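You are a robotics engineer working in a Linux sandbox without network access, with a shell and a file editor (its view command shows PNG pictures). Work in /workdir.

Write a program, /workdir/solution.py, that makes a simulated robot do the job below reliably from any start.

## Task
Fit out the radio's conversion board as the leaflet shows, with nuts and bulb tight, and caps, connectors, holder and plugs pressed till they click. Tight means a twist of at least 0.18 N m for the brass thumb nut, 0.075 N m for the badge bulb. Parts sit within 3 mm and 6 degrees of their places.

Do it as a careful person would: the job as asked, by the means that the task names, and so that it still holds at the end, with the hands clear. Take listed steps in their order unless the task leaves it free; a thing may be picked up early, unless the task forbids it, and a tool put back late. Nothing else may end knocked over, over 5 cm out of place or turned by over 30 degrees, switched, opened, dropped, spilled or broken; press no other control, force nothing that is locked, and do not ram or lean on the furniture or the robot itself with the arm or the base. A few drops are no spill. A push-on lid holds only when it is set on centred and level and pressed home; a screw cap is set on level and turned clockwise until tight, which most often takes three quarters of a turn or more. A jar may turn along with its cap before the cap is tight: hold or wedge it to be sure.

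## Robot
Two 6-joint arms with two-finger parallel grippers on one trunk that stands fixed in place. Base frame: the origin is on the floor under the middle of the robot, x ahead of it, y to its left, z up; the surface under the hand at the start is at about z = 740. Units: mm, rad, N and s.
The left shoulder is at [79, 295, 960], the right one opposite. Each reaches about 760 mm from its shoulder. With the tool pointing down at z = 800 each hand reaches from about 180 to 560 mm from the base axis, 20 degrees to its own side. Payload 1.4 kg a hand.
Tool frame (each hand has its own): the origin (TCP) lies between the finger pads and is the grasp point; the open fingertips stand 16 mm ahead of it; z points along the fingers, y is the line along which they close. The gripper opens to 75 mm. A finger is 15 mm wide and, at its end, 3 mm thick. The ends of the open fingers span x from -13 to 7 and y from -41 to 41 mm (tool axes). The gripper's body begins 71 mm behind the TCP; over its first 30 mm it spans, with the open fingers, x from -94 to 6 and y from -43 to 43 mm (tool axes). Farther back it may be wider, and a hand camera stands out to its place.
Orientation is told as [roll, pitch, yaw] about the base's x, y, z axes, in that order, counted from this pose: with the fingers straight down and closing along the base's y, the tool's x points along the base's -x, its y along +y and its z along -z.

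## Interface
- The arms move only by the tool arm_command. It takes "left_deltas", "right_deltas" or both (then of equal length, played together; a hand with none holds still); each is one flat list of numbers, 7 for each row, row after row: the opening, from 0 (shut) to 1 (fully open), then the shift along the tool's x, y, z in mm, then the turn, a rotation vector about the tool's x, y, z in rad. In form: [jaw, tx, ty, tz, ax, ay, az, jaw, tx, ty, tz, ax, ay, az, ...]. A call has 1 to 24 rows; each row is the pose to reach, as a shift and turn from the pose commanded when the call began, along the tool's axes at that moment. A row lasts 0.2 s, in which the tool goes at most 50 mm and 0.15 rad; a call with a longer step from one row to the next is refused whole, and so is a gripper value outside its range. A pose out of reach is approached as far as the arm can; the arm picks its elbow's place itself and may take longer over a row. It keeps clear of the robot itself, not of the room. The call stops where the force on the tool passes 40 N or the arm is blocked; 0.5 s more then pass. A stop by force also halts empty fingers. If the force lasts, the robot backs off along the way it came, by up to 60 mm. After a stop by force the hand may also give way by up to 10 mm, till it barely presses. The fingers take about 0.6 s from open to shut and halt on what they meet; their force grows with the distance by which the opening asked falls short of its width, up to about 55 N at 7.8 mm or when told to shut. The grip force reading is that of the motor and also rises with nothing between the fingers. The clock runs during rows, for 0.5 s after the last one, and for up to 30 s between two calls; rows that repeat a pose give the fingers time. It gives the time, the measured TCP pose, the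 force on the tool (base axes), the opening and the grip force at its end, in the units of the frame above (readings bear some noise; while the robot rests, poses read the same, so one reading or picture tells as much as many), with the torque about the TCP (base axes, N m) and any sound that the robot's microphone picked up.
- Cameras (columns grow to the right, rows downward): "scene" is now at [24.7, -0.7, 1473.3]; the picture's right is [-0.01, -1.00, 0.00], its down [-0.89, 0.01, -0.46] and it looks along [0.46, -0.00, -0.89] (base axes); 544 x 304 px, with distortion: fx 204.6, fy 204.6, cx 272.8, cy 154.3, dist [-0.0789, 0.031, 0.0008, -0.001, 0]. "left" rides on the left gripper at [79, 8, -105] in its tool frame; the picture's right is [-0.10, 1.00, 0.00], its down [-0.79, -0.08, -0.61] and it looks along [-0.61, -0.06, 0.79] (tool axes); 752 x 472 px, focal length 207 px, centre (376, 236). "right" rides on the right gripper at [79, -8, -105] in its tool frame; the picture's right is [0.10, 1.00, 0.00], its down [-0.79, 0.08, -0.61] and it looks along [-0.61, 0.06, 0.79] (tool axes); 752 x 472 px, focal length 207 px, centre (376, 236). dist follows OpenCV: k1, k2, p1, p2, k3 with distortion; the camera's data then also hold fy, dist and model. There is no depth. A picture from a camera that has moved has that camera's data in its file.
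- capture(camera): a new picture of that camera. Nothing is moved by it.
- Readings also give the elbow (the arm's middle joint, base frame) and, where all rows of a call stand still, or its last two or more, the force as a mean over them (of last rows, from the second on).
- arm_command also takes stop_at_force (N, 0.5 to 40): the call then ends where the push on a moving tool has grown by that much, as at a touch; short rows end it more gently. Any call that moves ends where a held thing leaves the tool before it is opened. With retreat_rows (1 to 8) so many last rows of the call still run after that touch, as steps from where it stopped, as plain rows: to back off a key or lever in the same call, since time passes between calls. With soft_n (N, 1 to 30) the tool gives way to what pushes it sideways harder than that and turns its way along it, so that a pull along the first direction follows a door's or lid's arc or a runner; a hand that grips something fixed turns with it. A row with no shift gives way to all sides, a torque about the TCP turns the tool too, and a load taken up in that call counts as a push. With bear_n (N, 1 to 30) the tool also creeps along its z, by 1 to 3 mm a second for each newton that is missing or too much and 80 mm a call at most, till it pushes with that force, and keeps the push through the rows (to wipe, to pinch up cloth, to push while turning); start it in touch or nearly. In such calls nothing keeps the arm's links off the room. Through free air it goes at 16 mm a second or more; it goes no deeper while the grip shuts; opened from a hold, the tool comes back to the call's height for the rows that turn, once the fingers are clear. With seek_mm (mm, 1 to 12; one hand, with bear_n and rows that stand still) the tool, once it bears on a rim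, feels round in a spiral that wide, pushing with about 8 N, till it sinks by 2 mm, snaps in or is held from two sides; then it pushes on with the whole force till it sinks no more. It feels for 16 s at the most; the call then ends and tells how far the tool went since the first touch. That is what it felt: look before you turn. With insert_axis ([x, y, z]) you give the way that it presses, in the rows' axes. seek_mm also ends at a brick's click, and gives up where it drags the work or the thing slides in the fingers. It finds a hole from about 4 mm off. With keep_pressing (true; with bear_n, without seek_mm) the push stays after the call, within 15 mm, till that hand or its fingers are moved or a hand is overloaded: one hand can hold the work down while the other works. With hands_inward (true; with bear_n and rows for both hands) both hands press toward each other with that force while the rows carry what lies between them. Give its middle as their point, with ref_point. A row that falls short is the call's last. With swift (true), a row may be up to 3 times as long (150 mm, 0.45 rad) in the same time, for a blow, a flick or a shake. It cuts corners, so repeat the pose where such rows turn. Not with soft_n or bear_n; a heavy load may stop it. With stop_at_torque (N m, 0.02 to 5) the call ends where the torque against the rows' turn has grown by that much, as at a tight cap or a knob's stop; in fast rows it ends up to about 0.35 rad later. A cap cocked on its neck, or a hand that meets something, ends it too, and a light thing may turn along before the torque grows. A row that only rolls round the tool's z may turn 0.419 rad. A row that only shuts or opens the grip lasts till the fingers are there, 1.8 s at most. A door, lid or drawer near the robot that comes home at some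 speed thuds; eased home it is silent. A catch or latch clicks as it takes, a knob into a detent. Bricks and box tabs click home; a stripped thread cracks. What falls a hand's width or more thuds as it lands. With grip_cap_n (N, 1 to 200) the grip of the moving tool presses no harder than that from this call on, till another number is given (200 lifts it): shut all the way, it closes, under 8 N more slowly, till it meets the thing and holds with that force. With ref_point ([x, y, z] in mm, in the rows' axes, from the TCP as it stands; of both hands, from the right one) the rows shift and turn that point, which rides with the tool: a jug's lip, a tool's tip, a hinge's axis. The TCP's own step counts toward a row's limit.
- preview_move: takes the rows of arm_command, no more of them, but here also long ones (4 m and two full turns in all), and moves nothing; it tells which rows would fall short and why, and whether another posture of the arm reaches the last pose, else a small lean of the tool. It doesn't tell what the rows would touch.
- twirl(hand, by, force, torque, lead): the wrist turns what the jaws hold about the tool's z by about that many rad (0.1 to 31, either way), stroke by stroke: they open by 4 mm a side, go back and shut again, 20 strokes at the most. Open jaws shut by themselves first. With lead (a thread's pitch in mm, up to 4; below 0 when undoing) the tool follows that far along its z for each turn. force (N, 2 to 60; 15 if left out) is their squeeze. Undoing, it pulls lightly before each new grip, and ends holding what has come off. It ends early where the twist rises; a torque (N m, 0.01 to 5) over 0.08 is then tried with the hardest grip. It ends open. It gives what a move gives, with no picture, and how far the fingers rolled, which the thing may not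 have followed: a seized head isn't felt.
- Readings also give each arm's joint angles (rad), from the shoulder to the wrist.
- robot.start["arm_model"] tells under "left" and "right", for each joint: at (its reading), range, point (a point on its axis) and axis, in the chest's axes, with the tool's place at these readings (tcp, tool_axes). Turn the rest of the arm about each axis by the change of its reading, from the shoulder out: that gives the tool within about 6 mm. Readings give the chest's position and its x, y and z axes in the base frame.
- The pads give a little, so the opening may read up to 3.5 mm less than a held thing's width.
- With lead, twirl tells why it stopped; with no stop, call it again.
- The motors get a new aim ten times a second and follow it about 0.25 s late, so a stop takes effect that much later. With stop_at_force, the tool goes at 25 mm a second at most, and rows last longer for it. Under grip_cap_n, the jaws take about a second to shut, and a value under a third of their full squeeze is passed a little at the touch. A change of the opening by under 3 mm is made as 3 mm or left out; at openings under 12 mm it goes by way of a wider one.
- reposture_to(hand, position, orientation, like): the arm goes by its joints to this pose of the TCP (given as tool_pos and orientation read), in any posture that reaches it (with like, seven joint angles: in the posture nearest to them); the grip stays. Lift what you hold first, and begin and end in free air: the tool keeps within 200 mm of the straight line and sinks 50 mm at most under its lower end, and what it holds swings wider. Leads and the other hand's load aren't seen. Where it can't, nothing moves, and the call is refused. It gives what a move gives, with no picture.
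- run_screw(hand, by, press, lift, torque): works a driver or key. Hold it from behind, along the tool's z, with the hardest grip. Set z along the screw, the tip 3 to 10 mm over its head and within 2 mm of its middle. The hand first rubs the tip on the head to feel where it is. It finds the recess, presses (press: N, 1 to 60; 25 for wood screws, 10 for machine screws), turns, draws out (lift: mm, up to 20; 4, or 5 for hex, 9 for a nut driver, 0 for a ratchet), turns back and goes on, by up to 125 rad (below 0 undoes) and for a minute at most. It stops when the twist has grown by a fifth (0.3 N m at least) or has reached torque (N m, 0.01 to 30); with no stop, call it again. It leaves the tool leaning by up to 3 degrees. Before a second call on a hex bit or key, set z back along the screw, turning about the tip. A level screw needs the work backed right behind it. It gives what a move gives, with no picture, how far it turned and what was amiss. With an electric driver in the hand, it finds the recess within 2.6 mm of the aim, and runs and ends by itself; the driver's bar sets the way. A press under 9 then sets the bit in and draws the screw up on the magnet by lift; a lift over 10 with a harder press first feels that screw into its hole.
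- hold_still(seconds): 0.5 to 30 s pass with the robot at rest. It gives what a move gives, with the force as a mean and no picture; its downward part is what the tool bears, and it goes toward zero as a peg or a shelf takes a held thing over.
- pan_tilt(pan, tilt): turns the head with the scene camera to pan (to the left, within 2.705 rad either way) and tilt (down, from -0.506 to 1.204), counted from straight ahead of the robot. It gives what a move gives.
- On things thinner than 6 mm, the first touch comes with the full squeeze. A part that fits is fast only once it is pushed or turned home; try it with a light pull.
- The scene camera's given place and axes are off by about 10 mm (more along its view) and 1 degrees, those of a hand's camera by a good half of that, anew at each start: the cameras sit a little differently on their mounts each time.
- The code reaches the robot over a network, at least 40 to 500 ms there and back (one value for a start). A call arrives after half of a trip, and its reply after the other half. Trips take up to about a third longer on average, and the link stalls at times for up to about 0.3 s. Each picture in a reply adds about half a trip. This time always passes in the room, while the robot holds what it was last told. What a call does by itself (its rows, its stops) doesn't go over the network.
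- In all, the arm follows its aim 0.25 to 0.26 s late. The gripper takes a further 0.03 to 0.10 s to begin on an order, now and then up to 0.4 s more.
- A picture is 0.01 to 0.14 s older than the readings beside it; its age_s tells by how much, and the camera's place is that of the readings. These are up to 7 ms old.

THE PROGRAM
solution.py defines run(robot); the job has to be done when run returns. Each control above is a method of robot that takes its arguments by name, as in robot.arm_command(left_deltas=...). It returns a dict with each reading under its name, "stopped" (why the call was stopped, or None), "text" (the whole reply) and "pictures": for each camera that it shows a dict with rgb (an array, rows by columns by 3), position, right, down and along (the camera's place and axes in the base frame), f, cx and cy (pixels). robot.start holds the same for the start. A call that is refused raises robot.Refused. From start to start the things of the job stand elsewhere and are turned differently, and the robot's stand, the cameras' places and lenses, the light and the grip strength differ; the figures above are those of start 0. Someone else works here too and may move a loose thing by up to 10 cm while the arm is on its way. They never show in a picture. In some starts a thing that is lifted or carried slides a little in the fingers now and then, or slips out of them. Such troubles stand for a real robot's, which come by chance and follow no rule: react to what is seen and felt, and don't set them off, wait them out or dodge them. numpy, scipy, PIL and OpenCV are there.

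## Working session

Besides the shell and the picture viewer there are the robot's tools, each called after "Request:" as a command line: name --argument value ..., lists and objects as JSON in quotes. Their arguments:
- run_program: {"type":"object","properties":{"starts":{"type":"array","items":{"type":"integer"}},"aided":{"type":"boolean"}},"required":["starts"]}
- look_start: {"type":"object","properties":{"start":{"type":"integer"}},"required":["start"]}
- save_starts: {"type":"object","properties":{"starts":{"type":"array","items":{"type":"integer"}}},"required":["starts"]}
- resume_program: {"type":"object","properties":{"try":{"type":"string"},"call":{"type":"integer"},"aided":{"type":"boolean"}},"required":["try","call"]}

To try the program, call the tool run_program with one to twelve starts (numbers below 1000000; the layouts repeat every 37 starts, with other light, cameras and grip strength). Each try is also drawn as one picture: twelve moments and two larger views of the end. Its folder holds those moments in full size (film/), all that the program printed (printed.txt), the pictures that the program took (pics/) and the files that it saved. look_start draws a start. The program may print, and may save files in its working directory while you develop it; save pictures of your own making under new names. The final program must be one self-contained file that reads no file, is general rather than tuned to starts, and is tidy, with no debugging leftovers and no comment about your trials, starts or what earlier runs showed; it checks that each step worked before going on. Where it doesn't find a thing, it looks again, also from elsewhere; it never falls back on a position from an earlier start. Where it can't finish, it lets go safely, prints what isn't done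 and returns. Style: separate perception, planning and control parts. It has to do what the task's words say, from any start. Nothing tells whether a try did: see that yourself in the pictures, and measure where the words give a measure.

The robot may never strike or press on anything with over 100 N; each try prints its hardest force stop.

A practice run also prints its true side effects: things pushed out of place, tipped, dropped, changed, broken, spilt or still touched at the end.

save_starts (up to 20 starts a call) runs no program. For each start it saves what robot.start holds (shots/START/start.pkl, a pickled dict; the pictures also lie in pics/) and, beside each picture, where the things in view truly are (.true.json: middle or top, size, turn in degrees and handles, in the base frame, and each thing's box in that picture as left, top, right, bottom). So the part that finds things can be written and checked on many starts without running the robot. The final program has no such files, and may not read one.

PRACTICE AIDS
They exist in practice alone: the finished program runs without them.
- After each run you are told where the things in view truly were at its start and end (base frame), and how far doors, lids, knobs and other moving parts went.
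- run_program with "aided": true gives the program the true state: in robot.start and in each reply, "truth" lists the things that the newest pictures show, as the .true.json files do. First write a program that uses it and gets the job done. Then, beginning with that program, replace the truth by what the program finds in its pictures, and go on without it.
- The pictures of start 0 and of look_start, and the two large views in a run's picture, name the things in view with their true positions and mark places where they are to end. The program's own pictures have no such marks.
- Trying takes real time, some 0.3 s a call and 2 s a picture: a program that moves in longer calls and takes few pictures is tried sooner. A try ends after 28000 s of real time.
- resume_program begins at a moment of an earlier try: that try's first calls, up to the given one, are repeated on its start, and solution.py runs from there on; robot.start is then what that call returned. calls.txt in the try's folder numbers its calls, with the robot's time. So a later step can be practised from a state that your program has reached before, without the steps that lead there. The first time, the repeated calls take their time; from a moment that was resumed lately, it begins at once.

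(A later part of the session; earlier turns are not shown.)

View /workdir/v/a.png

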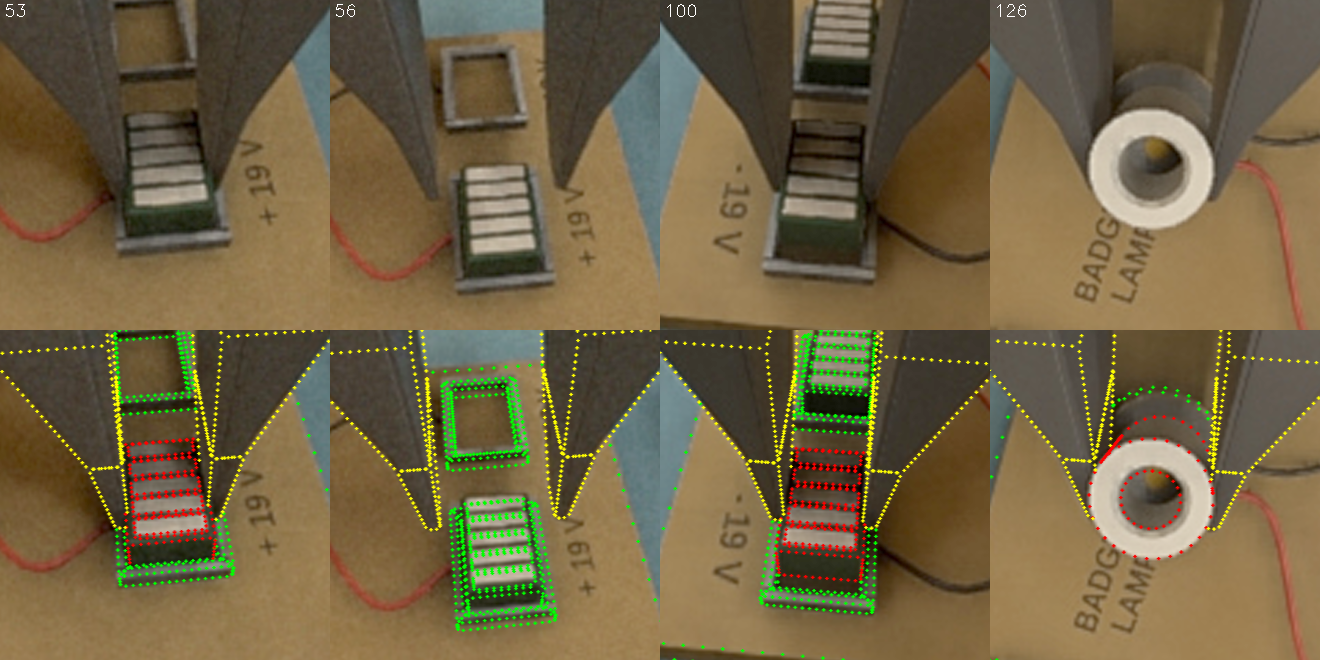

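```bash
cd /workdir && wc -l src/* dev/harness.py && cat src/a_geometry.py src/b_models.py
```

```text
  127 src/a_geometry.py
  315 src/b_models.py
  190 src/c_belief.py
  345 src/d_vision.py
  275 src/e_scene.py
  263 src/f_planning.py
  106 src/g_control.py
  150 src/h_skills.py
   38 src/i_job.py
   82 dev/harness.py
 1891 total
"""Fits out the radio's conversion board in the order of its leaflet.

Geometry and models   poses, the arms' kinematics, shapes of the gripper and the parts
Perception            one Kalman filter over arms and things, fed by model edges in pictures
Planning              grasps, regrasps on the mat, viewpoints and free paths
Control               moving, gripping, setting in, pressing and screwing
Job                   the leaflet's steps, each checked before the next

Units are mm, rad and N. A pose is a 4 x 4 matrix, a twist is (shift, rotation vector).
"""
from dataclasses import dataclass
from functools import cache

import cv2
import numpy as np
from numpy.linalg import inv, norm
from scipy import ndimage
from scipy.spatial import ConvexHull
from scipy.spatial.transform import Rotation

# ======================================================================================
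# Geometry
# ======================================================================================

TABLE = 740.0
DEG = np.pi / 180
UP = np.array([0.0, 0.0, 1.0])
FINGERS_DOWN = np.diag([-1.0, 1.0, -1.0])


def rot(axis, angle):
    """Rotation matrices about "x", "y" or "z"; angle may be an array."""
    k = "xyz".index(axis)
    i, j = (k + 1) % 3, (k + 2) % 3
    R = np.zeros(np.shape(angle) + (3, 3))
    R[..., k, k] = 1
    R[..., i, i] = R[..., j, j] = np.cos(angle)
    R[..., j, i] = np.sin(angle)
    R[..., i, j] = -R[..., j, i]
    return R


def pose(R=np.eye(3), p=(0, 0, 0)):
    M = np.zeros(np.broadcast_shapes(np.shape(R)[:-2], np.shape(p)[:-1]) + (4, 4))
    M[..., :3, :3], M[..., :3, 3], M[..., 3, 3] = R, p, 1
    return M


def shifted(M, by):
    return pose(M[..., :3, :3], M[..., :3, 3] + by)


def apply(M, points):
    """Points of the frame M, in the frame that M is given in."""
    points = np.asarray(points, float)
    origin = M[..., :3, 3] if points.ndim == 1 else M[..., None, :3, 3]
    return points @ np.swapaxes(M[..., :3, :3], -1, -2) + origin


def twist(x, centre=np.zeros(3)):
    R = Rotation.from_rotvec(x[3:]).as_matrix()
    return pose(R, x[:3] + centre - R @ centre)


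def untwist(M, centre=np.zeros(3)):
    return np.r_[apply(M, centre) - centre, Rotation.from_matrix(M[:3, :3]).as_rotvec()]


def adjoint(M):
    """Takes small twists of the frame M to the frame that M is given in."""
    R = M[:3, :3]
    return np.block([[R, np.cross(M[:3, 3], R.T).T], [np.zeros((3, 3)), R]])


def tool_axes(yaw, tilt):
    """Fingers closing level; a positive tilt points them outward along the yaw."""
    return rot("z", yaw) @ rot("y", -np.asarray(tilt, float)) @ FINGERS_DOWN


def unit(v):
    return v / (norm(v, axis=-1, keepdims=True) + 1e-12)


# Nominal kinematics; side is 1 for the left arm and -1 for its mirror image.
JOINT_LOW = np.array([-2.583, -1.535, 0.035, -1.535, 0.035, -2.059])
JOINT_HIGH = np.array([3.019, 2.059, 3.054, 1.535, 3.106, 2.059])
UPPER_ARM, FOREARM, WRIST_LINK = 264.0, np.array([245.0, 0.0, 60.0]), 74.0
WRIST_TO_TCP = np.array([44.0, 0.0, 166.3])


def shoulder(side):
    return np.array([60.0, 300.0 * side, 960.0])


def chain(side, q):
    """Tool pose, and a point on and the direction of each joint's axis."""
    R1 = rot("z", -side * q[0])
    R2 = R1 @ rot("y", q[1])
    R3 = R2 @ rot("y", q[2] - np.pi / 2)
    R4 = R3 @ rot("y", q[3] - np.pi / 2)
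    R5 = R4 @ rot("x", side * (q[4] - np.pi / 2))
    R6 = R5 @ rot("z", side * q[5]) @ FINGERS_DOWN
    points = np.cumsum([shoulder(side), 20 * R1[:, 0], UPPER_ARM * R2[:, 2], R3 @ FOREARM,
                        -WRIST_LINK * R4[:, 2], np.zeros(3)], axis=0)
    axes = np.array([-side * UP, *[R1[:, 1]] * 3, side * R4[:, 0], side * R5[:, 2]])
    return pose(R6, points[5] + R6 @ WRIST_TO_TCP), points, axes


def solve_joints(side, M):
    """Joint angles for tool poses, and the elbow's bend (negative out of reach)."""
    R = M[..., :3, :3]
    x, y, z = np.moveaxis(M[..., :3, 3] - R @ WRIST_TO_TCP - shoulder(side), -1, 0)
    bearing = np.arctan2(y, x)
    Q = rot("z", -bearing) @ R @ FINGERS_DOWN
    pitch = np.arctan2(Q[..., 0, 2], Q[..., 2, 2])
    out, up = np.hypot(x, y) - 20 + WRIST_LINK * np.sin(pitch), z + WRIST_LINK * np.cos(pitch)
    fore = norm(FOREARM)
    cosine = (out ** 2 + up ** 2 - UPPER_ARM ** 2 - fore ** 2) / (2 * UPPER_ARM * fore)
    bend = np.arccos(np.clip(cosine, -1, 1))
    lift = np.arctan2(out, up) - np.arctan2(fore * np.sin(bend), UPPER_ARM + fore * np.cos(bend))
    elbow = bend + np.arctan2(FOREARM[2], FOREARM[0])
    q = np.stack([-side * bearing, lift, elbow, pitch + np.pi - lift - elbow,
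                  np.pi / 2 + side * np.arcsin(np.clip(-Q[..., 1, 2], -1, 1)),
                  side * np.arctan2(Q[..., 1, 0], Q[..., 1, 1])], -1)
    return q, np.where(cosine > 1, 1 - cosine, bend)


# ======================================================================================
# Models
# ======================================================================================

# Colours of level faces, in a picture scaled so that the mat has the colour MAT.
MAT, SHADED_MAT = (80, 103, 103), (58, 68, 56)
WHITE, CREAM, BLACK, GREY = (205, 190, 168), (195, 172, 122), (37, 33, 29), (48, 44, 40)
GREEN, DARK_GREEN, RED, BLUE = (88, 152, 90), (33, 55, 33), (125, 30, 17), (40, 35, 70)
WOOD, MDF, BRASS, STEEL = (170, 126, 76), (129, 97, 52), (138, 90, 15), (130, 116, 98)
GLINTING_BRASS, PRINT, PALE_GREEN = (205, 158, 52), (105, 95, 78), (100, 112, 86)


class Solid:
    """A convex piece of a model: it can be hit by rays, outlined and kept clear of."""

    def __init__(self, corners, colour, sharp=True, shade=0.44, glint=None):
        self.corners = np.array(corners, float)
        self.low, self.high = self.corners.min(0), self.corners.max(0)
        self.middle, self.radius = (self.low + self.high) / 2, norm(self.high - self.low) / 2
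        self.colour, self.sharp, self.shade, self.glint = np.array(colour, float), sharp, shade, glint
        self.bulky = (self.high - self.low).min() > 0.6

    def looks(self, rays, normals):
        """Its colours under light from above, for directions in the room's axes."""
        colours = self.colour * (1 - self.shade * (1 - np.clip(normals[:, 2:], -0.4, 1)))
        if self.glint is not None:
            mirrored = rays[:, 2:] - 2 * (rays * normals).sum(1, keepdims=True) * normals[:, 2:]
            colours += (self.glint - colours) * np.exp((mirrored - 1) / 0.05)
        return colours


class Prism(Solid):
    """The convex hull of some corners."""

    def __init__(self, corners, colour, **looks):
        super().__init__(corners, colour, **looks)
        hull = ConvexHull(self.corners)
        planes = hull.equations.round(6) + 0.0
        self.planes = np.unique(planes, axis=0)
        self.ridges = [self.corners[np.delete(face, k)]
                       for i, face in enumerate(hull.simplices)
                       for k, j in enumerate(hull.neighbors[i])
                       if j > i and planes[i, :3] @ planes[j, :3] < 0.99]

    def hit(self, origin, rays):
        slope = rays @ self.planes[:, :3].T
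        t = -(self.planes[:, :3] @ origin + self.planes[:, 3]) / np.where(slope == 0, 1e-9, slope)
        entries = np.where(slope < 0, t, -np.inf)
        first = entries.max(1)
        inside = (first > 0) & (first <= np.where(slope < 0, np.inf, t).min(1))
        return np.where(inside, first, np.inf), self.planes[entries.argmax(1), :3]

    def outline(self, eye, step):
        for a, b in self.ridges:
            yield from _dots_on_line(a, b, step)

    def distance(self, points):
        beyond = np.maximum(self.low - points, points - self.high)
        return np.maximum((points @ self.planes[:, :3].T + self.planes[:, 3]).max(-1),
                          norm(np.maximum(beyond, 0), axis=-1) + np.minimum(beyond.max(-1), 0))


class Cone(Solid):
    """An upright frustum between two (height, radius) rings."""

    def __init__(self, xy, foot, top, colour, **looks):
        self.centre = np.array([*xy, 0.0])
        (self.z0, self.r0), (self.z1, self.r1) = foot, top
        self.flare = (self.r1 - self.r0) / (self.z1 - self.z0)
        super().__init__([self.centre + (r * np.cos(a), r * np.sin(a), z)
                          for z, r in (foot, top) for a in np.arange(12) * np.pi / 6],
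                         colour, **looks)

    def hit(self, origin, rays):
        o = origin - self.centre
        r, rise = self.r0 + self.flare * (o[2] - self.z0), self.flare * rays[:, 2]
        a, b = (rays[:, :2] ** 2).sum(1) - rise ** 2 + 1e-12, rays[:, :2] @ o[:2] - r * rise
        root = b * b - a * (o[:2] @ o[:2] - r * r)
        t = (-b - np.sqrt(np.maximum(root, 0))) / a
        p = o + t[:, None] * rays
        t[(root <= 0) | (t <= 0) | (p[:, 2] < self.z0) | (p[:, 2] > self.z1)] = np.inf
        normals = unit(unit(p * (1, 1, 0)) - self.flare * UP)
        if not self.z0 <= o[2] <= self.z1:
            z, r, way = (self.z1, self.r1, 1) if o[2] > self.z1 else (self.z0, self.r0, -1)
            to_end = (z - o[2]) / (rays[:, 2] + 1e-12)
            on_end = (to_end > 0) & (norm(o[:2] + to_end[:, None] * rays[:, :2], axis=1) <= r)
            t[on_end], normals[on_end] = to_end[on_end], way * UP
        return t, normals

    def outline(self, eye, step):
        for z, r in ((self.z1, self.r1), (self.z0, self.r0))[:1 + self.bulky]:
            if r > step / 2:
                n = int(np.clip(2 * np.pi * r / step, 8, 32))
                spokes = rot("z", np.arange(n) * 2 * np.pi / n)
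                yield self.centre + r * spokes[:, :, 0] + z * UP, spokes[:, :, 1]
        e = eye - self.centre
        cosine = (self.r0 + self.flare * (e[2] - self.z0)) / norm(e[:2])
        if abs(cosine) < 1:
            for u in rot("z", np.arctan2(e[1], e[0]) + np.arccos(cosine) * np.r_[1, -1])[:, :, 0]:
                yield from _dots_on_line(self.centre + u * self.r0 + self.z0 * UP,
                                         self.centre + u * self.r1 + self.z1 * UP, step)

    def distance(self, points):
        p = points - self.centre
        out = norm(p[..., :2], axis=-1) - max(self.r0, self.r1)
        over = np.maximum(self.z0 - p[..., 2], p[..., 2] - self.z1)
        return np.where((out > 0) & (over > 0), np.hypot(out, over), np.maximum(out, over))


def _dots_on_line(a, b, step):
    length = norm(b - a)
    if length > 0.8 * step:
        n = min(int(length / step) + 1, 40)
        yield a + np.outer((np.arange(n) + 0.7) / (n + 0.4), b - a), np.tile(unit(b - a), (n, 1))


def slab(xy, size, z0, z1):
    return [(xy[0] + i * size[0] / 2, xy[1] + j * size[1] / 2, z)
            for i in (-1, 1) for j in (-1, 1) for z in (z0, z1)]


def block(xy, size, z0, z1, colour, **looks):
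    return Prism(slab(xy, size, z0, z1), colour, **looks)


def rod(xy, radius, z0, z1, colour, **looks):
    return Cone(xy, (z0, radius), (z1, radius), colour, **looks)


def hole(xy, radius, z, colour):
    return rod(xy, radius, z - 0.05, z + 0.05, colour)


def lathe(profile, colour, **looks):
    return [Cone((0, 0), a, b, colour, **looks) for a, b in zip(profile, profile[1:]) if b[0] > a[0]]


def fence(xy, inner, wall, z0, z1, colour, bevel, **looks):
    """Four walls round a pocket, with a bevel that leads into it."""
    section = [(0, z0), (0, z1 - bevel), (bevel, z1), (wall, z1), (wall, z0)]
    return [Prism([(xy[0] + i * (inner[0] / 2 + out), xy[1] + j * (inner[1] / 2 + out), z)
                   for out, z in section for i, j in ends], colour, **looks)
            for ends in (((1, 1), (1, -1)), ((-1, 1), (-1, -1)), ((1, 1), (-1, 1)), ((1, -1), (-1, -1)))]


# One finger by levels along the tool's z: (z, rear edge, thickness); the front edge is at x = 6.
FINGER = np.array([(15.4, -4.7, 3.2), (0, -17.4, 5.7), (-8, -22.6, 7), (-40, -43.5, 19.7), (-62, -90, 23)])
FINGER_FRONT, FULL_GAP = 6.0, 75.0


def finger(side, gap):
    return [Prism([(x, side * (gap / 2 + y), z) for z, rear, thick in FINGER[levels]
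                   for x in (FINGER_FRONT, rear) for y in (0, thick)], GREY, sharp=sharp, shade=0)
            for levels, sharp in ((slice(0, 3), True), (slice(2, 4), True), (slice(3, 5), False))]


FINGER_SOLIDS = {side: finger(side, 0) for side in (1, -1)}
PALM_SOLIDS = [block((-44, 0), (100, 90), -100, -62, GREY)]
CAMERA_AT = np.array([79.0, 0.0, -105.0])
TRUNK = block((0, 0), (2 * 168, 2 * 430), 600, 905, GREY)


def _finger_balls():
    for z in (13.8, 11, 7.5, 4, 0, -5, -11, -18, -26, -35, -45, -55):
        rear, thick = (np.interp(-z, -FINGER[:, 0], FINGER[:, k]) for k in (1, 2))
        r = thick / 2
        for x in np.linspace(FINGER_FRONT - r, rear + r, int((FINGER_FRONT - rear) / thick) + 2):
            yield x, r, z, r


FINGER_BALLS = np.array(list(_finger_balls()))
PALM_BALLS = np.array(
    [(x, y, z, 10) for x in np.linspace(-85, -3, 6) for y in np.linspace(-36, 36, 5) for z in (-71, -92)]
    + [(-44, 0, z, r) for z, r in ((-125, 36), (-165, 36), (-205, 40), (-240, 48))]
    + [(x, 0, -126, 13) for x in (10, 30, 50)] + [(86, y, -115, 20) for y in (-8, 8)])


def gripper_balls(gap):
    """Spheres (x, y, z, radius) that fill the gripper, in the tool frame."""
    balls = FINGER_BALLS + (0, gap / 2, 0, 0)
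    return np.vstack([balls, balls * (1, -1, 1, 1), PALM_BALLS])


def gripper_bodies(tool, gap):
    return [(PALM_SOLIDS, tool)] + [(solids, tool @ pose(p=(0, side * gap / 2, 0)))
                                    for side, solids in FINGER_SOLIDS.items()]


@dataclass(frozen=True)
class Grip:
    """Where a part is held: the fingers close along its "x" or "y" over `point`,
    which then lies `depth` ahead of the TCP."""
    axis: str
    width: float
    point: tuple
    depth: float


UPRIGHT, UPSIDE_DOWN, ON_SIDE = np.eye(3), rot("x", np.pi), rot("y", np.pi / 2)
ON_BACK, ON_FACE, ON_OTHER_SIDE = rot("x", -np.pi / 2), rot("x", np.pi / 2), rot("y", -np.pi / 2)


@dataclass(eq=False)
class Kind:
    """A kind of thing. Its frame stands at the middle of its foot, as it is fitted."""
    name: str
    solids: list
    palette: tuple = ()         # the colours by which it is spotted
    count: int = 1
    rests: tuple = (UPRIGHT,)   # the ways in which it can lie, the usual one first
    turns: int = 1              # how often it looks the same in a turn about z; 0 if round
    grips: tuple = ()
    squeeze: float = 40.0
    entry: float = 0.0          # how deep it goes into its place
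    self_righting: float = 0.0  # the lean from which it safely settles upright
    tilt_cost: float = 0.3      # how much a tool tilted by 45 degrees hampers fitting it

    def __post_init__(self):
        self.corners = np.vstack([s.corners for s in self.solids])
        self.low, self.high = self.corners.min(0), self.corners.max(0)
        self.middle = (self.low + self.high) / 2
        self.radius = norm(self.corners - self.middle, axis=1).max()

    @property
    def hull(self):
        """Points that fill its bounding box."""
        ticks = [np.linspace(a, b, int((b - a) / 16) + 2) for a, b in zip(self.low, self.high)]
        return np.stack(np.meshgrid(*ticks), -1).reshape(-1, 3)

    def resting(self, R, xy, floor=TABLE):
        """The pose with axes R and the middle over xy, touching the floor."""
        middle, lowest = R @ self.middle, (R[..., 2, :] @ self.corners.T).min(-1)
        return pose(R, (np.asarray(xy) @ np.eye(2, 3) - middle) * (1, 1, 0)
                    + np.multiply.outer(floor - lowest, UP))


BOARD_TOP, POST_TOP, STUD_TOP, PCB = 15.0, 41.0, 75.0, 1.6
AMP_AT, TRAY_AT, SEAT_AT = np.array([-62.65, -44.9]), np.array([-58.5, 52.5]), (86, 50.5)
CLIPS_AT, STUDS_AT = [(44, -52), (100, -52)], [TRAY_AT + (0, y) for y in (34, -34)]
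AMP_HOLES = [(x, y) for y in (32, -32) for x in (-49, 49)]
SOCKETS_AT, JACK_AT = [(-18, -27), (18, -27)], (-42, 0)

OPEN_FINGERS = Kind("open fingers", finger(1, FULL_GAP) + finger(-1, FULL_GAP))
BOARD = Kind("board", [
    block((0, 0), (260, 190), 3, BOARD_TOP, MDF),
    *[rod(AMP_AT + xy, 1.8, BOARD_TOP, POST_TOP, WHITE) for xy in AMP_HOLES],
    *[rod(xy, 2.7, BOARD_TOP, STUD_TOP, STEEL, sharp=False) for xy in STUDS_AT],
    *fence(TRAY_AT, (112.8, 44.7), 4.1, BOARD_TOP, 22, (165, 120, 72), 2, shade=0.5),
    *[s for xy in CLIPS_AT for s in fence(xy, (30.9, 20.8), 3, BOARD_TOP, 20.2, (135, 128, 122), 1.2, shade=0.6)],
    rod(SEAT_AT, 18, BOARD_TOP, 27, WHITE), hole(SEAT_AT, 9.1, 27, (100, 85, 65))])
LEAFLET = Kind("leaflet", [
    Prism([(x, y, z) for x, z in outline for y in (-212, 212)], colour, sharp=sharp, shade=0.1)
    for outline, colour, sharp in ((((0, 0), (0, 4), (75, 124), (76, 122)), WHITE, True),
                                   (((75, 124), (76, 122), (170, 276), (171, 274)), WHITE, False),
                                   (((2, 0), (171, 272), (175, 0)), MDF, False))])
STAND = Kind("stand", [
    block((0, 0), (40, 100), 0, 17, WOOD),
    hole((0, 27), 9.75, 17, (120, 90, 55)), hole((0, -27), 7.5, 17, (120, 90, 55))], (WOOD,))
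SPACER = Kind("spacer", [
    rod((0, 0), 6, 0, 14, WHITE), *[hole((0, 0), 2.3, z, (90, 85, 75)) for z in (0, 14)]],
    (WHITE, CREAM), count=4, rests=(UPRIGHT, ON_SIDE), turns=0, grips=(Grip("y", 12, (0, 0, 8), 9),),
    entry=26, self_righting=25 * DEG)
AMP = Kind("amplifier", [
    block((0, 0), (110, 76), 0, PCB, RED), *[hole(xy, 2.45, PCB, MAT) for xy in AMP_HOLES],
    block((0, 9), (38, 26), PCB, 23, (16, 14, 12)), block((46, 0), (15.4, 28.5), PCB, 2.1, BLUE),
    rod(JACK_AT, 7, PCB, 13, BLACK), hole(JACK_AT, 3.5, 13, (8, 6, 6)),
    *[s for xy in SOCKETS_AT for s in fence(xy, (15.6, 10.6), 2.25, PCB, 8.8, GREEN, 1, shade=0.6)],
    *[rod((x, y), 4, PCB, 9.7, STEEL) for x in (-27, 27) for y in (-11, 24.3)]],
    (RED, BLACK, GREEN, BLUE), grips=(Grip("y", 26, (0, 9, 15), 6), Grip("x", 38, (0, 7, 17), 8)), squeeze=50, entry=12)
CAP = Kind("cap", [
    *lathe([(0, 5.9), (13.1, 5.9), (15, 4)], BLACK, shade=0.6), hole((0, 0), 2.7, 0, (22, 20, 18))],
    (BLACK,), count=4, rests=(ON_SIDE, UPRIGHT, UPSIDE_DOWN), turns=0, grips=(Grip("y", 12, (0, 0, 7.5), 9.5),),
    squeeze=55, entry=10.4, self_righting=25 * DEG)
TERMINAL = Kind("terminal block", [
    block((0, 0), (15.2, 10.2), 0, 7, GREEN), block((0, 0), (17, 13), 7, 22, GREEN),
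    *[block((x, -6.5), (4, 0.1), 10, 15, (35, 50, 25)) for x in (-4, 4)],
    *[hole((x, 0), 2.5, 22, STEEL) for x in (-4, 4)]],
    (GREEN,), count=2, rests=(ON_BACK, ON_FACE, UPRIGHT, ON_SIDE, ON_OTHER_SIDE, UPSIDE_DOWN),
    grips=(Grip("x", 17, (0, 0, 15), 9), Grip("y", 13, (0, 0, 15), 9)),
    squeeze=55, entry=7, self_righting=10 * DEG)
SUPPLY = Kind("power supply", [
    Prism(slab((0, 0), (110, 43), 3, 29) + slab((0, 0), (104, 37), 0, 32), BLACK),
    block((-60, 0), (10, 7.5), 13, 20.5, BLACK),
    *[block(xy, size, 32, 32.1, PRINT, sharp=False) for xy, size in (((32, -1), (24, 7.5)), ((-18, 10), (57, 4)))]],
    (BLACK,), grips=tuple(Grip("y", 43, (x, 0, 21), 3) for x in (0, -17, 17, -28, 28)), squeeze=55, entry=5.6)
BAR = Kind("clamp bar", [
    block((0, 0), (22, 90), 0, 12, WOOD),
    *[hole((0, y), 3.65, z, (60, 50, 35)) for y in (-34, 34) for z in (0, 12)]],
    (WOOD,), rests=(UPRIGHT, ON_SIDE), turns=2, grips=(Grip("x", 22, (0, 0, 6.5), 9.5),), entry=28)
NUT = Kind("thumb nut", [
    *lathe([(0, 7.7), (7, 7.7), (7, 13), (15, 13)], BRASS, shade=0.55, glint=GLINTING_BRASS),
    *[hole((0, 0), 3.1, z, (30, 25, 10)) for z in (0, 15)]],
    (BRASS, GLINTING_BRASS), count=2, rests=(UPRIGHT, UPSIDE_DOWN), turns=0, grips=(Grip("y", 26, (0, 0, 11), 8),), entry=16)
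PLUG = Kind("plug", [
    rod((0, 0), 2.75, 0, 9, STEEL, sharp=False),
    *lathe([(9, 5.8), (30.5, 5.8), (30.5, 4.2), (40.5, 2.4)], BLACK)],
    (BLACK,), rests=(ON_SIDE,), turns=0, grips=(Grip("y", 11.6, (0, 0, 21), 9.5),), squeeze=55, entry=9)
LEVER = Kind("lever connector", [
    block((0, 0), (30, 20), 0, 12.5, DARK_GREEN),
    *[block((5.67 * i, 0), (4.3, 16.3), 12.5, 14, WHITE) for i in range(-2, 3)]],
    (DARK_GREEN, PALE_GREEN, WHITE), count=2, rests=(UPRIGHT, ON_BACK, ON_SIDE, UPSIDE_DOWN), turns=2,
    grips=(Grip("y", 20, (0, 0, 9.5), 11), Grip("x", 30, (0, 0, 9.5), 11)), squeeze=55, entry=5)
HOLDER = Kind("lamp holder", [
    *lathe([(0, 9), (11, 9), (11, 13.1), (45.3, 13.1)], WHITE, shade=0.3),
    hole((0, 0), 6.3, 45.3, (140, 125, 110))],
    (WHITE, CREAM), rests=(ON_SIDE, UPRIGHT, UPSIDE_DOWN), turns=0, grips=(Grip("y", 26, (0, 0, 30), 4),),
    squeeze=55, entry=11, self_righting=8 * DEG)
BULB = Kind("bulb", [
    rod((0, 0), 5.9, 0, 20.4, STEEL, sharp=False),
    *lathe([(20.4, 6.9), (26.6, 11.2), (46.3, 11.2), (52.6, 8.6), (56, 3.2)], CREAM, shade=0.1)],
    (WHITE, CREAM), rests=(ON_SIDE,), turns=0, grips=(Grip("y", 22.4, (0, 0, 37), 5.5),), squeeze=20, entry=18)

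LOOSE_KINDS = (AMP, SUPPLY, STAND, BAR, LEVER, BULB, HOLDER, NUT, TERMINAL, PLUG, SPACER, CAP)
```

```bash
cd /workdir && cat src/g_control.py src/h_skills.py src/i_job.py
```

```text
# ======================================================================================
# Control: one hand
# ======================================================================================

class Hand:
    """Drives one arm so that its true tool, not its command, goes where it is sent."""
    STIFFNESS = np.array([370, 370, 370, 16, 16, 16]) * 1e3     # of the joints, N mm / rad
    ROW_SHIFT, ROW_TURN, ROWS = 42.0, 0.125, 22

    def __init__(self, robot, scene, arm):
        self.robot, self.scene, self.arm = robot, scene, arm
        self.aim = self.told
        self.jaw, self.held, self.parked = 1.0, None, False
        self.force, self.moment, self.report = np.zeros(3), np.zeros(3), ""

    @property
    def told(self):
        return chain(self.arm.side, self.arm.q)[0]

    @property
    def balls(self):
        own = gripper_balls(self.arm.gap)
        if self.held is None:
            return own
        points = apply(self.held.local, self.held.kind.hull)
        return np.vstack([own, np.c_[points, np.zeros(len(points))]])

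    @property
    def parking(self):
        return pose(tool_axes(0.7 * self.arm.side, 0), (270, 480 * self.arm.side, 1000))

    def look(self):
        name = self.arm.name
        return self.scene.view_from(self.arm, self.robot.capture(camera=name)["pictures"][name])

    def _send(self, aims, **options):
        arm, rows = self.arm, []
        for aim in aims:
            rows += [self.jaw, *untwist(inv(self.aim) @ aim)]
        try:
            reply = self.robot.arm_command(**{arm.name + "_deltas": list(map(float, rows))}, **options)
        except self.robot.Refused as refusal:
            raise Trouble(f"move refused: {refusal}")
        arm.moved_to(arm.told_pose(reply))
        arm.gap, self.aim, self.parked = reply[arm.name + "_finger_gap"], aims[-1], False
        self.force = np.array(reply.get(arm.name + "_mean force", reply[arm.name + "_force"]))
        self.moment, self.report = np.array(reply[arm.name + "_moment"]), reply["text"]
        if reply["stopped"] or "bear_n" in options:
            self.aim = self.told
        return reply["stopped"]

    def follow(self, readings, pace=1.0, trust=0.6):
        """Runs through joint readings, easing in and out. The share `trust` of what the
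        tool then falls short is made up for in all later moves."""
        readings = np.array([solve_joints(self.arm.side, self.aim)[0], *readings])
        tools = np.array([chain(self.arm.side, q)[0] for q in readings])
        steps = np.array([untwist(D) for D in inv(tools[:-1]) @ tools[1:]])
        rows = np.maximum(norm(steps[:, :3], axis=1) / self.ROW_SHIFT, norm(steps[:, 3:], axis=1) / self.ROW_TURN)
        along = np.r_[0, np.cumsum(np.maximum(rows, abs(np.diff(readings, axis=0)).max(1) / 0.2) + 1e-6)] / pace
        speeds = np.ones(int(along[-1] + 2.3) if along[-1] > 0.3 else 1)
        speeds[[0, -1]] = 0.5, 0.2
        at = np.cumsum(speeds) / speeds.sum() * along[-1]
        route = np.array([np.interp(at, along, joint) for joint in readings.T]).T
        for part in np.array_split(route, len(route) // (self.ROWS + 1) + 1):
            if stopped := self._send([chain(self.arm.side, q)[0] for q in part]):
                raise Trouble(f"move stopped: {stopped}")
        self.aim = self.aim @ twist(trust * untwist(inv(self.aim) @ self.told))

    def glide(self, target, pace=0.5, trust=0.6):
        """Takes the tool straight to the target."""
        self.follow([self.arm.joints_for(M) for M in line(self.arm.pose, target)], pace, trust)

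    def miss(self, target, point=(0, 0, 0)):
        """The shift that would take a point of the tool frame to where the target has it."""
        return apply(target, point) - apply(self.arm.pose, point)

    def settle(self, target, point=(0, 0, 0), tolerance=1.1):
        """Comes down on the target, and hops till the point is within the tolerance.
        Always arriving from above keeps the joints' friction the same."""
        for _ in range(4):
            miss = self.miss(target, point)
            if norm(miss * (1, 1, 0.7)) < tolerance:
                break
            self.follow([self.arm.joints_for(M) for M in (shifted(target, 5 * UP), target)], 0.12)

    def seek(self, force, width):
        """Presses down and feels round for a hole."""
        down = (-UP @ self.arm.pose[:3, :3]).tolist()
        return self._send([self.aim] * 2, bear_n=force, seek_mm=width, insert_axis=down)

    def push(self, target, forces, point):
        """Aims for the target and pushes down at a point of the tool frame, a row for each force."""
        q = self.arm.joints_for(target)
        tool, points, axes = chain(self.arm.side, q)
        lever = (np.cross(apply(tool, point) - points, -UP) * axes).sum(1)
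        return self._send([chain(self.arm.side, q + force * lever / self.STIFFNESS)[0] for force in forces])

    def open(self, gap):
        self.jaw = min(gap / FULL_GAP, 1.0)
        self._send([self.aim], grip_cap_n=200)

    def close(self, force):
        self.jaw = 0.0
        self._send([self.aim] * 2, grip_cap_n=force)


# ======================================================================================
# Control: handling parts
# ======================================================================================

class Fitter:
    """Looks, picks, lays, sets in, presses and screws with either hand."""

    def __init__(self, robot):
        self.robot, self.scene = robot, Scene(robot.start)
        self.planner = Planner(self.scene)
        self.hands = {arm: Hand(robot, self.scene, arm) for arm in self.scene.arms.values()}
        self.finger_views = dict.fromkeys(self.hands, 0)

    # ---- travelling and looking

    def park(self, hand):
        if not hand.parked:
            hand.jaw = 1.0
            hand.follow(self.planner.path(hand.arm, hand.parking, hand.balls))
            hand.parked = True

    def travel(self, hand, target):
        for other in self.hands.values():
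            if other is not hand:
                self.park(other)
        hand.follow(self.planner.path(hand.arm, target, hand.balls))

    def observe(self, point, distance, arm=None, sight=-UP, doubt=0.0):
        arm, tool = self.planner.viewpoint(point, distance, arm, sight, doubt)
        hand = self.hands[arm]
        hand.jaw = 1.0
        self.travel(hand, tool)
        view = hand.look()
        if self.finger_views[arm] < 4:
            self.finger_views[arm] += bool(self.scene.track_fingers(view))
        return view

    def find_board(self):
        scene = self.scene
        for hand in self.hands.values():
            hand.follow([hand.arm.reach(hand.parking)[0]])
            hand.parked = True
        for pan, tilt in ((0, 1.0), (0.15, 0.85), (-0.15, 1.15)):
            self.robot.pan_tilt(pan=pan, tilt=tilt)
            if scene.overview(self.robot.capture(camera="scene")["pictures"]["scene"]):
                return
        raise Trouble("the board is not to be seen")

    def explore(self, doubt=0.0):
        """Looks over the whole mat with both hands."""
        scene = self.scene
        for arm in self.hands:
            for attempt in range(5):
                sight = unit(np.array([0.35, 0.5 * arm.side * (-1) ** attempt, -1]))
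                if scene.track_board(self.observe(scene.board.middle, 270, arm, sight, 0.2 * attempt)) and attempt:
                    break
            for ahead, out in ((-130, 100), (-90, 280), (80, 280), (-60, 400)):
                point = scene.board.pose[:3, 3] + (ahead, out * arm.side, 0)
                scene.survey(self.observe(point, 270, arm, doubt=doubt))

    def inspect(self, thing):
        """Takes a close look from above, to be sure which way round a small part lies."""
        for doubt in (0, 0.3, 0.6):
            if thing.known and thing.grain > 0.62:
                self.scene.survey(self.observe(thing.middle, 100, doubt=doubt), 1.0)
        if not thing.known:
            raise Trouble(f"the {thing.kind.name} is not where it was")

    # ---- taking and leaving

    def pick(self, thing, leg):
        scene, hand, kind = self.scene, self.hands[leg.arm], thing.kind

        def grasp():
            return aligned(kind, squared(thing), leg.start) @ leg.grasp

        hand.jaw = (leg.width + PICK_PLAY) / FULL_GAP
        self.travel(hand, shifted(grasp(), 30 * UP))
        view = hand.look()
        scene.track(view, scene.board)
        if not scene.track(view, thing):
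            scene.survey(view)
            raise Trouble(f"the {kind.name} is not where it was")
        hand.glide(shifted(grasp(), 16 * UP))
        hand.glide(shifted(grasp(), 0.5 * UP), 0.25)
        scene.track(hand.look(), thing)
        hand.settle(grasp(), tolerance=1.4)
        hand.close(kind.squeeze)
        thing.hand_to(hand.arm)
        hand.held = thing
        self._centre_in_fingers(hand, leg)
        hand.glide(shifted(hand.arm.pose, 25 * UP), 0.4)
        seen = scene.track_held(hand.look(), thing)
        if not leg.width - 4.5 < hand.arm.gap < leg.width + 1.5:
            raise Trouble(f"the {kind.name} is not held right")

    @staticmethod
    def _centre_in_fingers(hand, leg):
        thing, tool = hand.held, hand.arm.pose
        thing.loosen([0.4, 3, 0.4, 5 * DEG, 1 * DEG, 5 * DEG], tool[:3, :3])
        thing.constrain(tool @ inv(leg.grasp), [99, 0.1, 99, 0.4 * DEG, 99, 0.4 * DEG], tool[:3, :3], hand.arm)

    def let_go(self, hand, host=None):
        thing, hand.held = hand.held, None
        thing.hand_to(host)
        hand.open(hand.arm.gap + RELEASE_PLAY + 1.5)
        hand.glide(shifted(hand.arm.pose, 30 * UP), 0.4)

    def lay(self, hand, leg):
        thing = hand.held

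        def tool(height):
            return shifted(leg.end, height * UP) @ inv(thing.local)

        self.travel(hand, tool(20))
        view = hand.look()
        self.scene.track(view, self.scene.board)
        self.scene.track_held(view, thing)
        hand.glide(tool(4), 0.25)
        hand.glide(tool(0.3), 0.1)
        self.let_go(hand)
        thing.put(settled(thing.kind, thing.pose), [3, 3, 0.2, 0.6 * DEG, 0.6 * DEG, 6 * DEG])
        view = hand.look()
        if not self.scene.track(view, thing):
            self.scene.survey(view)

    def hover(self, hand, place, leg):
        """Brings the held part right over its place; gives the tool's pose for a height over it."""
        scene, thing = self.scene, hand.held
        spin = inv(place.pose) @ leg.end

        def tool(height):
            return shifted(place.pose, height * UP) @ spin @ inv(thing.local)

        self.travel(hand, tool(thing.kind.entry + 12))
        for again in (False, True):
            view = hand.look()
            seen = scene.track_board(view)
            if place.host is not scene.board:
                seen = scene.track(view, place.host) or seen
            if not seen:
                raise Trouble("the board is not seen")
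            scene.track_held(view, thing)
            if again:
                hand.settle(tool(thing.kind.entry + 3), thing.local[:3, 3])
            else:
                hand.glide(tool(thing.kind.entry + 3), 0.15)
        return tool


# ======================================================================================
# The job
# ======================================================================================

@dataclass(eq=False)
class Place:
    """Where the leaflet wants a part: on the board, or on the part in another place."""
    kind: Kind
    on: object
    at: tuple
    part: Thing = None

    @property
    def host(self):
        return self.on.part if isinstance(self.on, Place) else self.on

    @property
    def pose(self):
        return self.host.pose @ pose(p=self.at)


def leaflet_steps(board):
    amp, holder = Place(AMP, board, (*AMP_AT, BOARD_TOP + 14)), Place(HOLDER, board, (*SEAT_AT, 16))
    return [*[Place(SPACER, board, (*(AMP_AT + xy), BOARD_TOP)) for xy in AMP_HOLES], amp,
            *[Place(CAP, amp, (*xy, PCB)) for xy in AMP_HOLES],
            *[Place(TERMINAL, amp, (*xy, PCB)) for xy in SOCKETS_AT],
            Place(SUPPLY, board, (*TRAY_AT, BOARD_TOP)), Place(BAR, board, (*TRAY_AT, BOARD_TOP + 32)),
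            *[Place(NUT, board, (*xy, BOARD_TOP + 44)) for xy in STUDS_AT],
            Place(PLUG, amp, (*JACK_AT, 4)),
            *[Place(LEVER, board, (*xy, BOARD_TOP)) for xy in CLIPS_AT],
            holder, Place(BULB, holder, (0, 0, 27))]


class Job:
    def __init__(self, robot):
        self.fitter = Fitter(robot)
        self.scene, self.planner = self.fitter.scene, self.fitter.planner
        self.places = leaflet_steps(self.scene.board)
```

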